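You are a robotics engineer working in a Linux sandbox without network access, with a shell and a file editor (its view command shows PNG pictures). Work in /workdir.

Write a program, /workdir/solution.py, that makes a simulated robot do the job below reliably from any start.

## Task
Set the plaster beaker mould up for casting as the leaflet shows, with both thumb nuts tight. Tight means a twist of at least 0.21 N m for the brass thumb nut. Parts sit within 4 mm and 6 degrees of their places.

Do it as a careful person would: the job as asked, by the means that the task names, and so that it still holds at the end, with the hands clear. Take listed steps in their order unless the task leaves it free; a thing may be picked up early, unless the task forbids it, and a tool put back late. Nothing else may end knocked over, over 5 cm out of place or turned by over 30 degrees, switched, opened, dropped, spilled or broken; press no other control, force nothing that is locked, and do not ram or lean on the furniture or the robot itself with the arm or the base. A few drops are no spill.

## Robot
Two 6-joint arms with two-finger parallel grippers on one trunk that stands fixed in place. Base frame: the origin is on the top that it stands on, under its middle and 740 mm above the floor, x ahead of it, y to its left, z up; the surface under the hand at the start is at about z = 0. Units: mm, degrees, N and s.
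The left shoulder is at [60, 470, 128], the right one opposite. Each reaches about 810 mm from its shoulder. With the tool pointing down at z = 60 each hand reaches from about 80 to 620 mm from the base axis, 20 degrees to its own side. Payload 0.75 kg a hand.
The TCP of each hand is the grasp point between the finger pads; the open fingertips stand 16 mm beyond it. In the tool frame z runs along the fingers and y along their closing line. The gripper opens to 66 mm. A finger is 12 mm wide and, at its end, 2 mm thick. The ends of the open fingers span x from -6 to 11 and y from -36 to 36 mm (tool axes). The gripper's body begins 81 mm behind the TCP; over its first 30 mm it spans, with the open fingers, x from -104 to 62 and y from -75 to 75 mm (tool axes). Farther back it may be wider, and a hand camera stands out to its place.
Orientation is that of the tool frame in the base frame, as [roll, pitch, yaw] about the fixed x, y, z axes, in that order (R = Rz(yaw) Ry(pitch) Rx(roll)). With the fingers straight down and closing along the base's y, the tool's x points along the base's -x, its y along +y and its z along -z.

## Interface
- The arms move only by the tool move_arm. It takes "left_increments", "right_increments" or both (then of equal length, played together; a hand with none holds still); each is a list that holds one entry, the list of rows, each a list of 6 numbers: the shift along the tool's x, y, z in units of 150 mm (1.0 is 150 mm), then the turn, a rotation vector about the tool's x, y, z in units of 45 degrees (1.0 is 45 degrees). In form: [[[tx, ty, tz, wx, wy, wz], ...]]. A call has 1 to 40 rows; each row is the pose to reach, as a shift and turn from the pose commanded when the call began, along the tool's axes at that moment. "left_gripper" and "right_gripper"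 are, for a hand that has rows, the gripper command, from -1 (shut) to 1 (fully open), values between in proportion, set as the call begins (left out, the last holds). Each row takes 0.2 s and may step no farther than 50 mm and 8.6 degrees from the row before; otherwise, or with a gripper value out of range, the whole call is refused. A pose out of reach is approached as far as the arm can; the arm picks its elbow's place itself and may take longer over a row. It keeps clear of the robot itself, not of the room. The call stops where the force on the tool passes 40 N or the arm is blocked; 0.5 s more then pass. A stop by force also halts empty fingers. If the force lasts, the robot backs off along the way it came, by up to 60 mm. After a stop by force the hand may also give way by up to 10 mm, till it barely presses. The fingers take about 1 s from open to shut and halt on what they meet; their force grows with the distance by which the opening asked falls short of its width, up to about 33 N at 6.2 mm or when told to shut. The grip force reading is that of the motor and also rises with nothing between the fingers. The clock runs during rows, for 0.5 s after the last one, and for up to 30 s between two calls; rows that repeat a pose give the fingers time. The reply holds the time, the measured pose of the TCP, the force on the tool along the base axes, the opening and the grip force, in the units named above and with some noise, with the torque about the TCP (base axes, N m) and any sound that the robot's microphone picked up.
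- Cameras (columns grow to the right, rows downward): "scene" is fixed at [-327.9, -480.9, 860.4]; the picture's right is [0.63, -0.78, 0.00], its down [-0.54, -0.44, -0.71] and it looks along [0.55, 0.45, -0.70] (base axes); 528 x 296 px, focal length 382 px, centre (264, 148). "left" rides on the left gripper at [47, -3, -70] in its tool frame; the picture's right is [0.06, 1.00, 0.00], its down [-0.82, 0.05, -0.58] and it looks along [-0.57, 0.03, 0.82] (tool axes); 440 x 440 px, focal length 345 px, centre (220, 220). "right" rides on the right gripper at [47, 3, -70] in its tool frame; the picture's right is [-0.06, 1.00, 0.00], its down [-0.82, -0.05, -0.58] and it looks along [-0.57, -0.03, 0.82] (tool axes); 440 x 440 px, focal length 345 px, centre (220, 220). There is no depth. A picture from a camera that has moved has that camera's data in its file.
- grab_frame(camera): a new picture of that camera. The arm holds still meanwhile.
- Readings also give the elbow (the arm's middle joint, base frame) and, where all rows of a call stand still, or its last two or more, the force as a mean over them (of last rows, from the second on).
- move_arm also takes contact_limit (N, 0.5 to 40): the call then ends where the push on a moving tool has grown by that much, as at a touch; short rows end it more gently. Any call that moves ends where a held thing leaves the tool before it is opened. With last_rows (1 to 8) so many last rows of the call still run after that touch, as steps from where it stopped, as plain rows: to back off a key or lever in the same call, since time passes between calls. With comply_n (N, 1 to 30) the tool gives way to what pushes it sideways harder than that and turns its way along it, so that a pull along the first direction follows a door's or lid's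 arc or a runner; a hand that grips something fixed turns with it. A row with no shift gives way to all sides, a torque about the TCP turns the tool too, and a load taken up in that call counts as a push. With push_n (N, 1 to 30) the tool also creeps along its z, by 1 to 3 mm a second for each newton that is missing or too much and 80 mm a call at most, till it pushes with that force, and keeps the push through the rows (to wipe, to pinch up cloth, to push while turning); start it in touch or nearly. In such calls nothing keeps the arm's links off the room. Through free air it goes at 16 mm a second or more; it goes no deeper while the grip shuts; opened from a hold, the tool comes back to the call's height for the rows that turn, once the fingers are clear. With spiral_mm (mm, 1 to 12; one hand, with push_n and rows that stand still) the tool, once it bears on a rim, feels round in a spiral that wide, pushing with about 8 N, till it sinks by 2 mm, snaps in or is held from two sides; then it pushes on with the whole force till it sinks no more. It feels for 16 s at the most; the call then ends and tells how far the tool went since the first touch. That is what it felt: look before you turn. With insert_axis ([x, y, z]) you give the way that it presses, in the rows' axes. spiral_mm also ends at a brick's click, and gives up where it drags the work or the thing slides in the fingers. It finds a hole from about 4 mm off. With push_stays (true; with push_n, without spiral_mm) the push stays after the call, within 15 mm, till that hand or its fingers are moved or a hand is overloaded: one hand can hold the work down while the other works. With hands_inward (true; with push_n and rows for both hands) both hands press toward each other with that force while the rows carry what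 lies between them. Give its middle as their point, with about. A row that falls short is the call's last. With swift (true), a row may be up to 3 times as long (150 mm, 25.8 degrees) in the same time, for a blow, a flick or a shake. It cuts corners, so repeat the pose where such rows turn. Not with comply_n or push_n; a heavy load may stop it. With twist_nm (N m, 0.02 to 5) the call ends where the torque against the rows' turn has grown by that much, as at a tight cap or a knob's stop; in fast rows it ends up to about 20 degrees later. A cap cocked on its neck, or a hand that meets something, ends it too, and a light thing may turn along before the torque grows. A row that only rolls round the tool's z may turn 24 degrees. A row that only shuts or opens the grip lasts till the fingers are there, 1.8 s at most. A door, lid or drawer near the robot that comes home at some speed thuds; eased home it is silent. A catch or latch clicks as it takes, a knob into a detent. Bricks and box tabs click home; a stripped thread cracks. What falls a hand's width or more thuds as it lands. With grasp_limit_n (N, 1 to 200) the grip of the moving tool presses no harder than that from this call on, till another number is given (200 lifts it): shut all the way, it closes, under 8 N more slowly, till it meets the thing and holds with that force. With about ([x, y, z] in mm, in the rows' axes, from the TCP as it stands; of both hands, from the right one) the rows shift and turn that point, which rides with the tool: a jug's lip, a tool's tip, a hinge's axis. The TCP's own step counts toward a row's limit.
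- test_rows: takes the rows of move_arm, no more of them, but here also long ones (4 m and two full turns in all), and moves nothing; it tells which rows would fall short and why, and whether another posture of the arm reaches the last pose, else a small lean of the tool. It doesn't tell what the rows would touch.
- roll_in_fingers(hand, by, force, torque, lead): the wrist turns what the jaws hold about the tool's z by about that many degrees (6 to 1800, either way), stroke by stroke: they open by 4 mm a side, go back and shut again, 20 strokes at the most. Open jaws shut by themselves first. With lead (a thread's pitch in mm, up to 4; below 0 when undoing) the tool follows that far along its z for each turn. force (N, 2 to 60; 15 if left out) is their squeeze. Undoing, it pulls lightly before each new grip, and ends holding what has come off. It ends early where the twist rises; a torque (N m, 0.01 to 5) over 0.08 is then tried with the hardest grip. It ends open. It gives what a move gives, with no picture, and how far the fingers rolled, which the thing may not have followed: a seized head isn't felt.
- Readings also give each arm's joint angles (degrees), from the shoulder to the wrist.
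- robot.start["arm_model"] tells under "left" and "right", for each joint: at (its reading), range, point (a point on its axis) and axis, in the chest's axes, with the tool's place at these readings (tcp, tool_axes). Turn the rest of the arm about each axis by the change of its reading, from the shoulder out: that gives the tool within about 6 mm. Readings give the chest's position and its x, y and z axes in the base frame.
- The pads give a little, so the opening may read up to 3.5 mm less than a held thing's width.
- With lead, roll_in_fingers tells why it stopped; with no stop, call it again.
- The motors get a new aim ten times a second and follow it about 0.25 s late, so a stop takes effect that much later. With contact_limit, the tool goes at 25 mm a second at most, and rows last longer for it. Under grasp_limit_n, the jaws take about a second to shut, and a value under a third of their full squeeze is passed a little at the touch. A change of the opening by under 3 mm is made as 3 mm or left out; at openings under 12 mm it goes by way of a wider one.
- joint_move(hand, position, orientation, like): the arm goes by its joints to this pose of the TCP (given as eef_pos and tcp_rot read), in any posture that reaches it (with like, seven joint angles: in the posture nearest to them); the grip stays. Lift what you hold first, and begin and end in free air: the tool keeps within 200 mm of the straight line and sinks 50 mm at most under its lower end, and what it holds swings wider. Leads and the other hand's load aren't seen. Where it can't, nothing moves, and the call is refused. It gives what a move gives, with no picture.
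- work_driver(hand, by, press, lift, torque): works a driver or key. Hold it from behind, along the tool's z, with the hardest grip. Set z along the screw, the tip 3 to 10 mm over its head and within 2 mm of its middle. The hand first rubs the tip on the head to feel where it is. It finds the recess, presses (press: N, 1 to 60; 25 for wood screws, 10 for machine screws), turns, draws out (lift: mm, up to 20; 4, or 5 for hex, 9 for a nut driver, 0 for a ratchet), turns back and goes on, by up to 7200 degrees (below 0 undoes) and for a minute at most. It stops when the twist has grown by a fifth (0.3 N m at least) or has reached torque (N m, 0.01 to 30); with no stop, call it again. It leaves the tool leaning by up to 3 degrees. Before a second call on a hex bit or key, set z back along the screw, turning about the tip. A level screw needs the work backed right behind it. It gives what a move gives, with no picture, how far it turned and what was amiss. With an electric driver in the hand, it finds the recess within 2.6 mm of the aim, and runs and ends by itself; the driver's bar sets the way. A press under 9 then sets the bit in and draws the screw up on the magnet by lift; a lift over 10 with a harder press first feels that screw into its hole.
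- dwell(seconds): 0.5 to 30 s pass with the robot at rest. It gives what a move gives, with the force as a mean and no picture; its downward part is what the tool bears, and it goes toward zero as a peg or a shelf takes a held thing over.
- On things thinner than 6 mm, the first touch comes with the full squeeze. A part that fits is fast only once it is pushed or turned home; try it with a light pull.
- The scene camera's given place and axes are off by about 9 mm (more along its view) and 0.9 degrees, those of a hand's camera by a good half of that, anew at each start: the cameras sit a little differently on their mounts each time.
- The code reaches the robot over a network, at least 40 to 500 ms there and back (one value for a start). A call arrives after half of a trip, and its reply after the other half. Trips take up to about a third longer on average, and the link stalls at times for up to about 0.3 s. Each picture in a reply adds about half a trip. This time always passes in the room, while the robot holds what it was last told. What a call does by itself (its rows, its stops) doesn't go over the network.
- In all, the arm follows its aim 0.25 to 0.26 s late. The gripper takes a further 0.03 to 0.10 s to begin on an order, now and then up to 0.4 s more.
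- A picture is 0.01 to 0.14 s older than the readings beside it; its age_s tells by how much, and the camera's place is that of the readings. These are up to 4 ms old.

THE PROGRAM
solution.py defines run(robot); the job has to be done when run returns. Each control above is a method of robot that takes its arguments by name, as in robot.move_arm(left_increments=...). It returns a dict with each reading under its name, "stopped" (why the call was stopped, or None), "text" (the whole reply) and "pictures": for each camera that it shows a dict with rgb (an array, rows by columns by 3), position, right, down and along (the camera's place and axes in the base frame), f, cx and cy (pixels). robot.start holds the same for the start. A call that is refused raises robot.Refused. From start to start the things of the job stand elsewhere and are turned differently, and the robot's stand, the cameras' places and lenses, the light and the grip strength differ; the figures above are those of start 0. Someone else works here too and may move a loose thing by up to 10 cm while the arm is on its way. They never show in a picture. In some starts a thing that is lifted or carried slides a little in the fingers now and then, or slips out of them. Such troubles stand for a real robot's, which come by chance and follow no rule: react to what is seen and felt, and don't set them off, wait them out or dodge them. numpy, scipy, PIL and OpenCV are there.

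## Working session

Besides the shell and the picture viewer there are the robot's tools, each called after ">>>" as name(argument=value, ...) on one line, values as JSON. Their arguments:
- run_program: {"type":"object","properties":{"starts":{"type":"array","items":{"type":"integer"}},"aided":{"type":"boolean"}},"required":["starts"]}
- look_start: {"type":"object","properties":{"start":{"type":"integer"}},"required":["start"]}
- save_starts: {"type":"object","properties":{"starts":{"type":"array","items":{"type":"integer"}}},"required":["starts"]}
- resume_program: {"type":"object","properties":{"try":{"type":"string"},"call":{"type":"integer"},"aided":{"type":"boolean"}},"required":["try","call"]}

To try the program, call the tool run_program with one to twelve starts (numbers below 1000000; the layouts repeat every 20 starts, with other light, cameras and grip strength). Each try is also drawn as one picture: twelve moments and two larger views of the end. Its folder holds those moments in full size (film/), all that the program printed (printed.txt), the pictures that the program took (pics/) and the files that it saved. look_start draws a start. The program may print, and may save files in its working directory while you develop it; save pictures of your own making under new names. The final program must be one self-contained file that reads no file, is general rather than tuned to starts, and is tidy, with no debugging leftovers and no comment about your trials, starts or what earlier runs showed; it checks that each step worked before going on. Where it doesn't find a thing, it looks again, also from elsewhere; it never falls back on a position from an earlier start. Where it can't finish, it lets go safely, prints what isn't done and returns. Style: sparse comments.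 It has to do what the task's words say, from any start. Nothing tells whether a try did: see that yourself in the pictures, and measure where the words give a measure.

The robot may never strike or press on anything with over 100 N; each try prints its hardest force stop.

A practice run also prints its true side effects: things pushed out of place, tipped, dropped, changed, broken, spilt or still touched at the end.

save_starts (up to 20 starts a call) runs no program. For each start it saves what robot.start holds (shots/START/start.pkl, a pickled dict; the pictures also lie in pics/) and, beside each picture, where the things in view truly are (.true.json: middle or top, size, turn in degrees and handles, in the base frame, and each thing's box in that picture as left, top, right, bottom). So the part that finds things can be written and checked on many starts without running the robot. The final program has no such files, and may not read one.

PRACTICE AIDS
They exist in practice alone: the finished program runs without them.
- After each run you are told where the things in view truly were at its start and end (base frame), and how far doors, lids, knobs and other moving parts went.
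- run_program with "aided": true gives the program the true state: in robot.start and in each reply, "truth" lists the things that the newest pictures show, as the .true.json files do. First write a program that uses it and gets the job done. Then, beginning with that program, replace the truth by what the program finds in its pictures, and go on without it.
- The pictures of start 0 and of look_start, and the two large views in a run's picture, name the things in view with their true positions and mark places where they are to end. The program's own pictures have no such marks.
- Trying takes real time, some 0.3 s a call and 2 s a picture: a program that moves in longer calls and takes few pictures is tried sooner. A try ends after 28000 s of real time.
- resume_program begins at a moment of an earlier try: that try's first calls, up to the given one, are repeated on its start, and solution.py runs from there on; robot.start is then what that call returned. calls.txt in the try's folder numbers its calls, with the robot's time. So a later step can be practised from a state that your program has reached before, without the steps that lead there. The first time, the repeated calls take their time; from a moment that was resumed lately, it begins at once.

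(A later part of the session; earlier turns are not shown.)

```bash
cd /workdir && cp dev/solution_064.py solution.py && ls && ls src dev && wc -l src/* solution.py
```

```text
__pycache__
dev
pics
runs
shots
solution.py
src
start0
v
dev:
base0.py
base1.py
build.sh
cal.py
chaos.py
cmp.py
cramped.py
drift.py
ed.py
find.py
fit0.py
fresh.py
halves.py
held.py
hoops.py
hunt.py
knock.py
lead.py
lib.py
log.py
margin.py
mont.py
monte.py
moved.py
pics.py
plan.py
probe.py
quick.py
rec.py
reg.py
reheld.py
rel.py
rests.py
resume.py
s268.pkl
show.py
solution_038.py
solution_045.py
solution_050.py
solution_052.py
solution_059.py
solution_060.py
solution_064.py
src_038
src_045
src_050
src_052
src_059
src_060
src_064
stiff.py
t_noise.py
t_steer.py
t_survey.py
tail.py

src:
a_geometry.py
b_shapes.py
c_vision.py
d_arm.py
e_hand.py
f_bench.py
g_plan.py
h_eyes.py
i_job.py
    92 src/a_geometry.py
   204 src/b_shapes.py
   247 src/c_vision.py
   105 src/d_arm.py
   159 src/e_hand.py
   206 src/f_bench.py
   325 src/g_plan.py
   262 src/h_eyes.py
   443 src/i_job.py
  2004 solution.py
  4047 total
Tidied after 037 (ramp, Knock). Next: final build unaided
Run 038 UNAIDED final build (=dev/solution_038.py, dev/src_038): 100,102,104,105,106,107,113,115,116,119: 9/10; 107 failed (foot z51, halves 3 mm ajar, hoop never on), no force stops
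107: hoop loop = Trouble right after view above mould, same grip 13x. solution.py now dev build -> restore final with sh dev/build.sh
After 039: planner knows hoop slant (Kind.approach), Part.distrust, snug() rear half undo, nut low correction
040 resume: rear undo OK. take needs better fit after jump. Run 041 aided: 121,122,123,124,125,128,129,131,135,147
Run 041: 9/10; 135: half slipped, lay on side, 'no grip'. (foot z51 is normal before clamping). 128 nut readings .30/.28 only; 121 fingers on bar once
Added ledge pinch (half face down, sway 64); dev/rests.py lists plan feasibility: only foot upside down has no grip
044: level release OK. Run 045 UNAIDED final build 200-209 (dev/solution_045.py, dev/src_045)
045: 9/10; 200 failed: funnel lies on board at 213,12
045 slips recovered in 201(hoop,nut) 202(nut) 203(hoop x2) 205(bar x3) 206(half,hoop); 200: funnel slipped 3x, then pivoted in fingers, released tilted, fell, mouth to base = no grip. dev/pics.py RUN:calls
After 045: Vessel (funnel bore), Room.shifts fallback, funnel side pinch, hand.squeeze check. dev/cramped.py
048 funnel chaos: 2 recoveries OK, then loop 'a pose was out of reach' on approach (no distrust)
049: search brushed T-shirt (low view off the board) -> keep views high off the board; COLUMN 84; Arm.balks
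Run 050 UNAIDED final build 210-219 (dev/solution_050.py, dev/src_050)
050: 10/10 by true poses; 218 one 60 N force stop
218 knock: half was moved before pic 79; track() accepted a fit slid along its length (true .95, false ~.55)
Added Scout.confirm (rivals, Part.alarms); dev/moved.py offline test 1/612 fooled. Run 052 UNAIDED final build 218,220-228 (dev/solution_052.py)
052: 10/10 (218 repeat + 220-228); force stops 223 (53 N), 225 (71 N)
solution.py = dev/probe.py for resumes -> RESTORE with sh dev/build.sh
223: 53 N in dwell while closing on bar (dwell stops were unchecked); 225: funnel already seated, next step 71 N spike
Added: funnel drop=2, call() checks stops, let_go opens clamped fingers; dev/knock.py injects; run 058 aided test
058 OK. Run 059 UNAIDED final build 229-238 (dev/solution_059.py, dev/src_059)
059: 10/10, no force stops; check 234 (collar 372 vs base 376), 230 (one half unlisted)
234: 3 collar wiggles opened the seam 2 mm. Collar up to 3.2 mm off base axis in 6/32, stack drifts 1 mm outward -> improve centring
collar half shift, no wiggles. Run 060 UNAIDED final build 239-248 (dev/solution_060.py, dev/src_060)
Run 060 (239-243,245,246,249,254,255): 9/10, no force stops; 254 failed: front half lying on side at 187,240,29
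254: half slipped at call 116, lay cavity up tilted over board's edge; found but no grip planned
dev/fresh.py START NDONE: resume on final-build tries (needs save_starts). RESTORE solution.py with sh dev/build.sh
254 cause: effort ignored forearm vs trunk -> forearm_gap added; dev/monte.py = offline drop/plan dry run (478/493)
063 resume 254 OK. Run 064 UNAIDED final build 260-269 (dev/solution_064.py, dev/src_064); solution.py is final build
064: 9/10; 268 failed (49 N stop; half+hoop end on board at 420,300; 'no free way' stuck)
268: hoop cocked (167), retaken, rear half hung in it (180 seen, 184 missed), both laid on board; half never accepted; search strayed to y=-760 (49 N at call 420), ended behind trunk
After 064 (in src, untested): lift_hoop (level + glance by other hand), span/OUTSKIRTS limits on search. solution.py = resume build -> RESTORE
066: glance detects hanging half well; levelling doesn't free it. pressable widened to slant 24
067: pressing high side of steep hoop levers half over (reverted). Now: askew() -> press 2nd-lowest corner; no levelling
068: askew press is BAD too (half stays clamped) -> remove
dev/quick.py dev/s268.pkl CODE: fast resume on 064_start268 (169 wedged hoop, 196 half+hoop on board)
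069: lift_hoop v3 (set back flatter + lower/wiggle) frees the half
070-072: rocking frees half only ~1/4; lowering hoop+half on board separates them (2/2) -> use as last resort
```

```bash
cd /workdir && diff -r dev/src_064 src; cat dev/build.sh dev/quick.py dev/ed.py
```

```text
diff -r dev/src_064/b_shapes.py src/b_shapes.py
175a176,177
> OUTSKIRTS = Shape(None, [Box(900, 300, (0, 260))])
> OUTSKIRTS.inner = OUTSKIRTS.outer
diff -r dev/src_064/h_eyes.py src/h_eyes.py
17a18,25
> def ends(places):
>     return np.min(places, 0)[1], np.max(places, 0)[1]
> 
> 
> def borders(shape, span, margin):
>     return [Thing(shape, pose((0, y + side * (margin + shape.hi[1]), 0))) for side, y in zip(SIDES, span)]
> 
> 
24a33
>         self.span = (-450, 450)
54c63,64
<         q = q[hand.reaches(q, 3)]
---
>         x, y = T[:, :2, 3].T
>         q = q[hand.reaches(q, 3) & (x > 40) & (y > self.span[0] - 70) & (y < self.span[1] + 70)]
60a71,75
>     def glance(self, hand, target):
>         """Looks at the target from near the hand's own shoulder, clear of the other arm."""
>         self.travel(hand, hand.posture(abs(heading(hand.bearing(target))), 210, 300, 8), WIDEST)
>         return hand.look()
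> 
182,183c197,198
<         ends = np.min(self.level, 0)[1] - CLUTTER.hi[1] - 110, np.max(self.level, 0)[1] + CLUTTER.hi[1] + 110
<         self.clutter = [Thing(CLUTTER, pose((0, y, 0))) for y in ends]
---
>         self.clutter = borders(CLUTTER, ends(self.level), 110)
>         self.span = ends([thing.middle for thing in self.besides()])
188c203,204
<             return search(part.shape, views, self.besides(), part.kind.turns, True) if views else []
---
>             others = self.besides() + borders(OUTSKIRTS, self.span, 170)
>             return search(part.shape, views, others, part.kind.turns, True) if views else []
diff -r dev/src_064/i_job.py src/i_job.py
16c16
< SEATED, FLUSH, PERCHED, MOST_TRIES = 3.3, 1.1, 25.5, 30
---
> SEATED, FLUSH, PERCHED, LIFT, MOST_TRIES = 3.3, 1.1, 25.5, 26, 30
63,74c63,81
<         self.lift(hand, hand.tool())
< 
<     def lift(self, hand, start, height=26):
<         """Lifts the held part. A half that comes up with the hoop is set back and shaken off."""
<         halves = [self.parts[step] for step in STEPS["hoop"][2] if hand.held.shape is HOOP and hand.held.bottom > 80]
<         ajar = halves and not self.flush()
<         for size in (2.5, 4, 4):
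<             hand.slide(raised(start, height), 10)
<             view = hand.look()
<             fits = [self.refit(half, [view], 2, 2, [raised(half.pose, height)]) for half in halves]
<             if not any(fit.count > 50 and fit.pose[2, 3] > half.bottom + height / 2 for fit, half in zip(fits, halves)):
<                 self.see_held(hand, view)
---
>         if part.shape is HOOP and part.bottom > 80:
>             return self.lift_hoop(hand)
>         hand.slide(raised(hand.tool(), LIFT), 10)
>         self.see_held(hand, hand.look())
> 
>     def lift_hoop(self, hand):
>         """Lifts the hoop off the halves. A half that comes up with it is set back and rocked loose."""
>         hoop, start, ajar = hand.held, hand.tool(), not self.flush()
>         halves = [self.parts[step] for step in STEPS["hoop"][2]]
>         poses = blend(start, upright(hoop.pose, HOOP.middle) @ inv(hoop.local), [0, 0.6, 1, 1.2, 1])
>         for T, flatter in zip(poses, [*poses[1:], start]):
>             hand.slide(hand.tool(hand.leaning(raised(T, LIFT))), 10)
>             views = [hand.look(), self.glance(hand.other, hoop.middle)]
>             self.calibration.see_base(views[1], self.besides(self.base))
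>             motions = [hand.tool() @ inv(start), pose(LIFT * UP), pose(0.6 * LIFT * UP)]
>             fits = [self.refit(half, views, 2.5, 3, motions @ half.pose) for half in halves]
>             _log("lift", [(round(float(f.quality), 2), *between(h.pose, f.pose).round().astype(int).tolist()) for f, h in zip(fits, halves)], fit=fits[0], loud=1)
>             if all(fit.quality > 0.65 and (fit.pose - half.pose)[2, 3] < 8 for fit, half in zip(fits, halves)):
>                 self.see_held(hand, views[0])
78,80c85,87
<             _log("half hangs", loud=1)
<             hand.slide(raised(start, 2), 5)
<             hand.wiggle(size, 2)
---
>             T = hand.tool(hand.leaning(flatter))
>             hand.slide(raised(T, 16), 8)
>             hand.lower(lambda height: raised(T, height), np.zeros(3), 8, -20, -10, wiggles=[4], push=3)
cd /workdir; if [ $# -gt 0 ]; then cat src/*.py "$@" > solution.py; else cat src/*.py | grep -v '^ *_log(' > solution.py; fi; python3 -m py_compile solution.py
# usage: quick.py STATE.pkl 'code run with J' -> solution.py for resume_program, state from offline (rawjob); first 3 steps done
import sys,base64,zlib,os
blob=base64.b64encode(zlib.compress(open(sys.argv[1],'rb').read())).decode()
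open('/tmp/res.py','w').write(f'''
import base64,zlib,pickle
_Q=pickle.loads(zlib.decompress(base64.b64decode("{blob}")))
def _look(J):
    J.hands[0].call('dwell',seconds=.5)
    for h,b in zip(J.hands,_Q['bal']):h.aim=h.forward(h.joints);h.balance=b
    J.calibration.x[:]=_Q['x'];J.calibration.doubt=_Q['doubt'];J.level=_Q['level'];J.span=_Q['span'];J.clutter=borders(CLUTTER,ends(J.level),110)
    J.things=[J.base]+[Thing(globals()[s],T) for s,T in _Q['things']]+list(J.parts.values())
    for k,p in J.parts.items():p.found(_Q['parts'][k])
    for k in list(STEPS)[:3]:J.done.add(k);J.parts[k].put(J.parts[k].pose,J.base.frame)
    J.parts['hoop'].lost=True
    exec({sys.argv[2]!r},dict(globals(),J=J))
Job.look_round=_look
Job.pending=lambda J:[s for s in list(STEPS)[:4] if s not in J.done]
MOST_TRIES=14
_r0=run
def run(robot):
    robot.start=_Q['start'];_L[0]=('start',{{}},dict(_Q['start'],resumed=list(_L[0][2].get('pictures') or ())));_r0(robot)
''')
os.system('sh /workdir/dev/build.sh /tmp/res.py dev/tail.py')
def sub(f,*pairs):
    f='/workdir/src/'+[n for n in __import__('os').listdir('/workdir/src') if n.startswith(f+'_')][0] if len(f)==1 else f
    s=open(f).read()
    for a,b in zip(pairs[::2],pairs[1::2]):
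        if isinstance(a,tuple):
            i=s.index(a[0]);j=s.index(a[1],i+1) if a[1] else len(s);s=s[:i]+b+s[j:];continue
        assert s.count(a)==1,(f,a,s.count(a));s=s.replace(a,b)
    open(f,'w').write(s)
```

```bash
cd /workdir && cat src/i_job.py
```

```text
# ---------------------------------------------------------------- the job

# Each step's part, its seat on the base, and the earlier steps whose parts it has to line up with.
STEPS = {
    "foot block": ("foot block", pose((0, 0, 22)), []),
    "rear half": ("half", pose((0, 0, 42)), ["foot block"]),
    "front half": ("half", pose((0, 0, 42), (0, 0, 180)), ["rear half"]),
    "hoop": ("hoop", pose((0, 0, 90)), ["rear half", "front half"]),
    "collar": ("collar", pose((0, 0, 108)), ["rear half", "front half"]),
    "bar": ("bar", pose((0, 0, 141.5)), []),
    "first nut": ("nut", pose((STUD_X, 0, 161)), []),
    "second nut": ("nut", pose((-STUD_X, 0, 161)), []),
    "funnel": ("funnel", pose((0, 0, 133.5)), ["bar"]),
}
PITCH, THREAD, TIGHT, WRIST_FRICTION = 1.25, 7.5, 0.21, 0.06
SEATED, FLUSH, PERCHED, LIFT, MOST_TRIES = 3.3, 1.1, 25.5, 26, 30


class Job(Scout):
    """Takes the steps in their order. A step is done once its part is seen on its seat."""

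    def __init__(self, hands):
        super().__init__(hands)
        self.parts = {step: Part(name) for step, (name, _, _) in STEPS.items()}
        self.done, self.tries, self.presses = set(), Counter(), 0

    def pending(self):
        return [step for step in STEPS if step not in self.done]

    def goal(self, step):
        """A step's seat, shifted along with the parts that guide it. The collar has play and goes only half as far."""
        _, seat, guides = STEPS[step]
        offsets = [between(self.base.pose, self.parts[guide].pose @ inv(STEPS[guide][1])) for guide in guides]
        shift = np.mean(offsets or [np.zeros(6)], 0) * (1, 1, 0, 0, 0, 1)
        return self.base.pose @ nudge(shift / 2 if step == "collar" else shift) @ seat

    def offset(self, step):
        """How far the worst point of a step's part is beside and above its seat."""
        part, goal = self.parts[step], self.goal(step)
        off = apply(part.nearest_twin(goal), part.shape.outer) - apply(goal, part.shape.outer)
        return norm(off[:, :2], axis=1).max(), off[:, 2].max()

    def take(self, hand, part, pinch, grip):
        views = []
        for height in (56, 0):
            self.go(hand, hand.leaning(raised(backed(part.pose @ grip, APPROACH), height)), opening=pinch.opening)
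            views.append(hand.look())
            fit = self.confirm(part, views[-1])
        both = self.refit(part, views, 2, 3)
        part.put(self.levelled(both if both.quality > fit.quality - 0.15 else fit, self.besides(part)))
        hand.slide(backed(part.pose @ grip, APPROACH - 8))
        hand.slide(part.pose @ grip, 8)
        part.pinch, part.alarms = pinch, 0
        hand.grip(0, grasp_limit_n=part.kind.squeeze)
        if not max(2, pinch.width - 6) < hand.width < min(pinch.width + 9, pinch.opening - 4):
            hand.grip(pinch.opening)
            part.lost = True
            part.failures.append((hand, grip))
            raise Trouble(f"the grip missed the {part.name}")
        hand.held = part
        part.put(part.pose, hand.tool)
        part.local[1, 3] -= (part.local @ grip)[1, 3]
        if part.shape is HOOP and part.bottom > 80:
            return self.lift_hoop(hand)
        hand.slide(raised(hand.tool(), LIFT), 10)
        self.see_held(hand, hand.look())

    def lift_hoop(self, hand):
        """Lifts the hoop off the halves. A half that comes up with it is set back and rocked loose."""
        hoop, start, ajar = hand.held, hand.tool(), not self.flush()
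        halves = [self.parts[step] for step in STEPS["hoop"][2]]
        poses = blend(start, upright(hoop.pose, HOOP.middle) @ inv(hoop.local), [0, 0.6, 1, 1.2, 1])
        for T, flatter in zip(poses, [*poses[1:], start]):
            hand.slide(hand.tool(hand.leaning(raised(T, LIFT))), 10)
            views = [hand.look(), self.glance(hand.other, hoop.middle)]
            self.calibration.see_base(views[1], self.besides(self.base))
            motions = [hand.tool() @ inv(start), pose(LIFT * UP), pose(0.6 * LIFT * UP)]
            fits = [self.refit(half, views, 2.5, 3, motions @ half.pose) for half in halves]
            _log("lift", [(round(float(f.quality), 2), *between(h.pose, f.pose).round().astype(int).tolist()) for f, h in zip(fits, halves)], fit=fits[0], loud=1)
            if all(fit.quality > 0.65 and (fit.pose - half.pose)[2, 3] < 8 for fit, half in zip(fits, halves)):
                self.see_held(hand, views[0])
                if ajar:
                    raise Trouble("the halves stand ajar")
                return
            T = hand.tool(hand.leaning(flatter))
            hand.slide(raised(T, 16), 8)
            hand.lower(lambda height: raised(T, height), np.zeros(3), 8, -20, -10, wiggles=[4], push=3)
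            ajar = True
        self.release(hand)
        self.presses = 0
        raise Trouble("a half is wedged in the hoop")

    def see_held(self, hand, view):
        """Brings the held part's place in the grip up to date. It may have slid or swung between the pads."""
        part, pad = hand.held, pose((2.7, 0, 9))
        ways = between(part.local, pad @ nudge(np.diag([0.5, 0, 4, 0, 1.2, 0])) @ inv(pad) @ part.local)
        fit = self.track(part, view, [(0.5, 0.8), (0.5, 0.8, 0.025), (2, 3, 0.06), (5, 10, 0.1)], ways)
        _log("held %.2f" % fit.quality, fit.doubt[0, 0] ** .5, fit.x.round(1), fit=fit)
        if fit.quality < 0.35:
            raise Trouble(f"the {hand.held.name} doesn't show in the grip")
        hand.held.put(fit.pose, hand.tool)

    def release(self, hand):
        """Lets go and backs off. A hand that lies on its side goes level, or its lower finger would tip the part."""
        part, hand.held = hand.held, None
        part.put(part.pose)
        hand.relax()
        hand.grip(part.pinch.opening)
        T = hand.tool()
        if abs(T[2, 1]) > 0.75:
            hand.slide(pose(-40 * T[:3, 2] * FLAT) @ T, 4)
        else:
            hand.slide(hand.tool(hand.leaning(backed(T, APPROACH - 4))))

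    def lay(self, hand, spot=None):
        """Lays the held part on a free spot."""
        part = hand.held
        grip, cost = inv(part.local), np.inf
        if spot is not None:
            costs = self.effort(hand, part, spot @ part.kind.twins @ grip, part.pinch.opening, floor=0, spare=0)
            cost, spot = costs.min(), spot @ part.kind.twins[costs.argmin()]
        if np.isinf(cost):
            cost, spot = self.laying(hand, part, self.places(part, [hand], 8), grip, part.pinch.opening)
        if np.isinf(cost):
            raise Trouble(f"there is no place to lay the {part.name}")
        self.go(hand, hand.leaning(raised(spot @ grip, 22)))
        self.set_down(hand, spot @ grip, 8)

    def set_down(self, hand, T, height):
        part = hand.held
        hand.slide(raised(T, height), 8)
        hand.lower(lambda height: raised(T, height), part.local[:3, 3], 0, np.inf, -16)
        self.release(hand)
        part.lost = tilt(part.pose) > 8 or abs(part.bottom - BOARD_TOP) > 5

    def seat(self, hand, step):
        part, kind = hand.held, hand.held.kind
        costs = self.seating(hand, part, self.goal(step), inv(part.local), -1)[:, 0]
        if np.isinf(costs.min()):
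            raise Trouble(f"the {part.name} can't be seated in this grip")
        rolls = hand.solve(self.goal(step) @ kind.twins @ inv(part.local))[:, 5]
        twin = kind.twins[np.argmin(costs + abs(rolls - hand.joints[5]) / 60)]
        way, slant = kind.approach(twin @ inv(part.local))
        heights, asides, manner = [0], [0], {"entry": kind.entry}
        if part.shape is HALF:
            heights, asides, manner = (4, 13, 25, 40), (-1, 2.5, 2.5, 9), {"entry": 3}
        elif part.shape is HOOP:
            heights, asides = (30, 32.5), (-0.3, 1.7)
            manner = {"entry": 27, "wiggles": [2, 3], "stride": 1.6, "push": 4}
        elif part.shape is COLLAR:
            manner = {"entry": 5, "wiggles": []}

        def tool(height):
            lift = pose(way * np.interp(height, heights, asides) + height * UP)
            return self.goal(step) @ lift @ slant @ twin @ inv(part.local)

        self.go(hand, hand.leaning(tool(kind.entry + HOVER + (18 if part.shape is HALF else 12))))
        for _ in range(4):
            self.see_seating(hand, step)
            hand.slide(tool(kind.entry + HOVER), 8)
            hand.lower(tool, part.local[:3, 3], home=kind.drop + SEATED, until=kind.drop or -10, **manner)
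            self.see_seating(hand, step)
            _log("low", np.round(self.offset(step), 1), between(self.goal(step), part.pose @ inv(twin)).round(1))
            if part.shape is HOOP or self.offset(step)[1] < kind.drop + 5.5:
                self.presses = 0
                return self.release(hand)
            hand.relax()
            hand.wiggle(1.5, -6)
            hand.slide(tool(kind.entry + HOVER + 6), 6)
        raise Trouble(f"the {part.name} doesn't go home")

    def see_seating(self, hand, step):
        view = hand.look()
        self.see_held(hand, view)
        self.calibration.see_base(view, self.besides(self.base))
        self.review(STEPS[step][2], [view])

    def press(self, hoop):
        """Presses the high side of a stuck hoop down with the shut fingertips."""
        slope, perched = hoop.pose[2, :2], self.offset("hoop")[1] > PERCHED
        place = np.array([40 * slope[0] / max(norm(slope), 0.04), np.copysign(46.5, slope[1]), 18])
        top, opposite = point(hoop.pose, place), point(hoop.pose, place * (-1, -1, 1))
        tip = np.array([2.7, 0, FINGER_TIP])
        T = pose(top + 20 * UP) @ spin(2, heading(hoop.pose) + np.array([90, 270])) @ DOWN @ pose(-tip)
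        options = [(hand, q) for hand in self.hands for q in hand.leaning(T)]
        costs = [self.effort(hand, hoop, raised(hand.tool(q[None]), -20), 0, 0, spare=0)[0] for hand, q in options]
        if np.isinf(min(costs)):
            raise Trouble("no hand can press the hoop")
        hand, q = options[np.argmin(costs)]
        T = pose(top - point(hand.tool(q), tip)) @ hand.tool(q)
        self.go(hand, hand.leaning(raised(T, 25)), opening=0)
        hand.slide(raised(T, 7), 8)
        depth = max(opposite[2] - 10, self.goal("hoop")[2, 3] + 19) - top[2]
        home, push = (-3, 3) if perched else (np.inf, 9)
        hand.lower(lambda height: raised(T, height), tip, 2, home, depth, push=push)
        self.presses += 1
        hand.slide(raised(T, 15))
        return hand

    def see_hoop(self, hoop, views):
        """The hoop's fit on the halves, and its worth. Their edges can pass for its own, so its colour decides."""
        def overlap(poses):
            return np.mean([view.overlap(HOOP, back @ poses, screens) for view, back, screens in fits[0].views], 0)

        fits = [self.refit(hoop, views, *span) for span in [(2, 3), (4, 9)]]
        grid = nudge(list(product([0], [0], range(0, 28, 3), range(-8, 9, 4), (-6, 0, 6), [0])))
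        grid = self.goal("hoop") @ pose(HOOP.middle) @ grid @ pose(-HOOP.middle)
        fits += [Fit(HOOP, views, T, fits[0].doubt, self.besides(hoop)).adjust((8, 5, 3, 2))
                 for T in grid[np.argsort(-overlap(grid))[:6]]]
        worths = ramp(overlap([fit.pose for fit in fits]), 0.1, 0.95) * [fit.quality + 0.1 for fit in fits]
        return fits[worths.argmax()], worths.max()

    def inspect(self, hand, step):
        """Looks at a part on the base, and from a second side if it isn't plainly home."""
        part, views = self.parts[step], []
        top = point(self.goal(step), part.shape.middle * (1, 1, 2))
        part.lost = True
        for _ in range(2):
            views += self.another_view(hand, part, top, max(170, part.shape.size), views)
            if not views:
                break
            self.calibration.loosen(0.4, 0.2)
            self.calibration.see_base(views[-1], self.besides(self.base) + [part])
            goal = self.goal(step)
            part.put(part.nearest_twin(goal))
            if part.shape is HOOP:
                fit, worth = self.see_hoop(part, views)
            else:
                fit = self.refit(part, views, 2, 3, blend(part.pose, goal, [0.5, 1]))
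                worth = fit.quality
            part.put(fit.pose, self.base.frame)
            part.lost = worth < GOOD_FIT
            self.review(STEPS[step][2], views)
            _log("saw %.2f" % worth, np.round(self.offset(step), 1), "bulge %.1f" % self.bulge() if step in ("front half", "hoop") else "", fit=fit)
            if self.seated(step) and part.shape is not HOOP:
                break

    def bulge(self):
        """How much wider or longer than a closed pair the halves stand at their top."""
        top = HALF.solids[1].hi
        corners = np.vstack([apply(inv(self.goal("hoop")) @ self.parts[step].pose, top * [(-1, 1, 1), (1, 1, 1)])
                             for step in STEPS["hoop"][2]])
        return (np.ptp(corners, axis=0) - 2 * top)[:2].max()

    def flush(self):
        beside, above = self.offset("hoop")
        return beside < 7 and above < PERCHED or self.bulge() < FLUSH + min(0.15 * self.tries["front half"], 1)

    def snug(self, step):
        """Whether a half stands so near the boss and its mate that the hoop can go on."""
        if step == "rear half" and between(self.goal(step), self.parts[step].pose)[1] < 1.4 + 0.2 * self.tries[step]:
            return True
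        return self.flush()

    def seated(self, step):
        part, (beside, above) = self.parts[step], self.offset(step)
        above -= np.clip(0.5 * (self.presses - 6), 0, 1.5) * (part.shape is HOOP)
        beside /= 2 if part.shape is NUT else 1
        return not part.lost and max(beside, above) < SEATED and (part.shape is not HALF or self.snug(step))

    def pressable(self, hoop):
        """Whether the hoop is round the halves, or so nearly that a few presses may rock it on."""
        (beside, above), slant = self.offset("hoop"), tilt(hoop.pose)
        hopeful = slant < 14 and self.presses < (7 if self.flush() else 2)
        return beside < 7 and above < PERCHED + min(slant, 10) * hopeful

    def settle(self, step):
        part = self.parts[step]
        part.put(upright(part.nearest_twin(self.goal(step)), part.shape.hi * UP), self.base.frame)

    def review(self, steps, views):
        """Brings the poses of these steps' seated parts up to date."""
        for step in steps:
            fit = self.refit(self.parts[step], views, 1.2, 0.8)
            _log("review", step, "%.2f" % fit.quality, fit.count, fit.x.round(1))
            if fit.count > 50 and fit.quality > GOOD_FIT:
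                self.parts[step].put(fit.pose)
                self.settle(step)

    def tighten(self, step):
        """Turns a nut down in strokes, in small steps near the bar, till two readings show the twist asked for."""
        nut = self.parts[step]
        hand, grip, sweep = self.plan_strokes(nut)
        pinch, twists = nut.kind.pinches[0], [0, 0]

        def tool(angle, height=0):
            return raised(nut.pose, height) @ spin(2, -angle) @ grip

        def turn(start, end):
            hand.follow(hand.solve(tool(np.linspace(start, end, int(abs(end - start) / 7.6) + 2)[1:])))
            return end

        def tight():
            second, first = sorted(twists)[-2:]
            plain = first > TIGHT + 0.13 and second > TIGHT - 0.04
            return plain or (first + second) / 2 > TIGHT + max(0.02, 0.12 - 0.006 * len(twists))

        self.go(hand, hand.leaning(tool(0, 30)), opening=pinch.opening)
        seen = self.refit(nut, [hand.look()], 1.5, 0.2)
        nut.put(pose(seen.pose[:3, 3]) @ spin(2, heading(nut.pose)), self.base.frame)
        hand.slide(tool(0, 18))
        hand.slide(tool(0), 6)
        for _ in range(int(1.5 * THREAD / PITCH * 360 / sweep) + 4):
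            hand.grip(0, grasp_limit_n=nut.kind.squeeze)
            angle, strained = 0, 0
            while angle < sweep and strained < 5 and pinch.width - 3 < hand.width < pinch.width + 3 and not tight():
                room = (self.offset(step)[1] + THREAD) * (len(twists) < 3)
                stride = 4 if strained else 45 if room > 3.8 else 20 if room > 2.6 else 8
                angle = turn(angle, min(sweep, angle + stride))
                twist = hand.torque[2] - WRIST_FRICTION
                strained = strained + 1 if twist > 0.1 or strained > 1 else 0
                twists += [twist] * (strained > 0)
            hand.relax()
            hand.grip(pinch.opening)
            nut.put(raised(nut.pose, -PITCH * angle / 360), self.base.frame)
            _log("stroke", hand.side, round(tilt(grip @ DOWN)), angle, nut.local[2, 3].round(1), (100 * np.array(twists[2:])).round().astype(int), loud=tight())
            if tight():
                return hand
            if angle < sweep and not strained or len(twists) > 30:
                break
            turn(angle, 0)
            if hand.tool()[2, 3] < tool(0)[2, 3] - 2:
                hand.slide(tool(0))
        raise Trouble("the nut doesn't come tight")

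    def swap(self, step):
        """Lets a step use the other part of its kind, if neither is on the base yet."""
        for other in self.pending()[1:2]:
            if STEPS[other][0] == STEPS[step][0] and self.offset(step)[0] > 40:
                self.parts[step], self.parts[other] = self.parts[other], self.parts[step]

    def advance(self, step):
        """Does the next thing that a step needs."""
        part = self.parts[step]
        on_top = [later for later in self.pending()[1:] if self.offset(later)[0] < 60 and self.parts[later].bottom > 45]
        if self.seated(step):
            self.settle(step)
            if part.shape is NUT:
                hand = self.tighten(step)
                self.calibration.loosen(2, 1.5)
                self.inspect(hand, step)
                if part.lost or self.offset(step)[1] > SEATED - THREAD:
                    raise Trouble("the nut isn't down on the bar")
            _log("DONE", step)
            self.done.add(step)
        elif step == "front half" and not self.snug("rear half"):
            _log("UNDO rear", loud=1)
            self.done.discard("rear half")
        elif on_top:
            hand, pinch, grip, _ = self.plan(self.parts[on_top[-1]], self.goal(on_top[-1]))
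            self.take(hand, self.parts[on_top[-1]], pinch, grip)
            self.lay(hand)
        elif part.shape is HOOP and self.pressable(part):
            self.inspect(self.press(part), step)
        else:
            try:
                hand, pinch, grip, spot = self.plan(part, self.goal(step))
            except Trouble:
                self.swap(step)
                raise
            _log("plan", hand.side, "lean %d" % tilt(part.pose @ grip @ DOWN), "" if spot is None else "relay %d" % tilt(spot))
            self.take(hand, part, pinch, grip)
            if spot is None:
                self.seat(hand, step)
                self.inspect(hand, step)
            else:
                self.lay(hand, spot)

    def let_go(self):
        """Lays down what a hand still carries, on a free spot or else right below, and frees what it only grips."""
        for hand in [hand for hand in self.hands if hand.held]:
            part = hand.held
            for spot_wanted in (True, False):
                height = part.bottom - BOARD_TOP
                if hand.held and hand.width > max(2, part.pinch.width / 3) and hand.squeeze > 2:
                    part.failures.append((hand, inv(part.local)))
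                    with suppress(Trouble):
                        self.lay(hand) if spot_wanted else self.set_down(hand, raised(hand.tool(), -height), height)
            if hand.held:
                part.put(raised(part.pose, -0.8 * height))
                hand.held, part.lost = None, True
        for hand in [hand for hand in self.hands if hand.width > 4 and hand.squeeze > 4]:
            with suppress(Trouble):
                hand.grip(min(hand.width + 15, WIDEST))

    def take_stock(self):
        """Finds what is lost, and undoes the last steps if their parts have been knocked off their seats."""
        views = self.check_base()
        for step, part in self.parts.items():
            if part.lost and self.offset(step)[0] < 10:
                self.inspect(views[-1].arm, step)
        for part in [part for part in self.parts.values() if part.lost]:
            self.relocate(part)
            _log("found", part.middle.round().astype(int), round(tilt(part.pose)), loud=1)
        for step in reversed([step for step in STEPS if step in self.done]):
            part = self.parts[step]
            if part.shape is not NUT and self.refit(part, views, 1, 0.7).quality < GOOD_FIT:
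                self.inspect(views[-1].arm, step)
            self.review([step], views)
            if not self.seated(step):
                _log("UNDO", step, loud=1)
                self.done.discard(step)
                if part.lost:
                    self.relocate(part)
            if step != "front half" and max(self.offset(step)) < 10:
                break

    def look_round(self):
        views = self.survey()
        self.find_parts(views, list(self.parts.values()))
        self.find_label(views)

    def work(self):
        self.look_round()
        while self.pending():
            step = self.pending()[0]
            self.tries[step] += 1
            self.spare = max(0, 3 - self.tries[step] // 4)
            if self.tries[step] > MOST_TRIES:
                raise Trouble(f"the {step} can't be brought home")
            try:
                if any(part.lost for part in self.parts.values()):
                    self.take_stock()
                step = self.pending()[0]
                self.advance(step)
            except (Trouble, ValueError) as trouble:
                _log(*_why(), loud=1)
                self.let_go()
                self.parts[step].lost = True
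                self.tries[step] += MOST_TRIES // 2 if isinstance(trouble, Knock) else 1


def run(robot):
    hands = [Hand(robot, side) for side in ("left", "right")]
    hands[0].other, hands[1].other = hands[::-1]
    job = Job(hands)
    for action in (job.work, job.let_go, *(partial(job.park, hand) for hand in hands)):
        try:
            action()
        except Exception as trouble:
            _log(_tb.format_exc() * (not isinstance(trouble, Trouble)), loud=1)
            print(f"Stopped: {trouble}.")
    print(f"Not done: {', '.join(job.pending())}." if job.pending() else "The mould is set up.")
```

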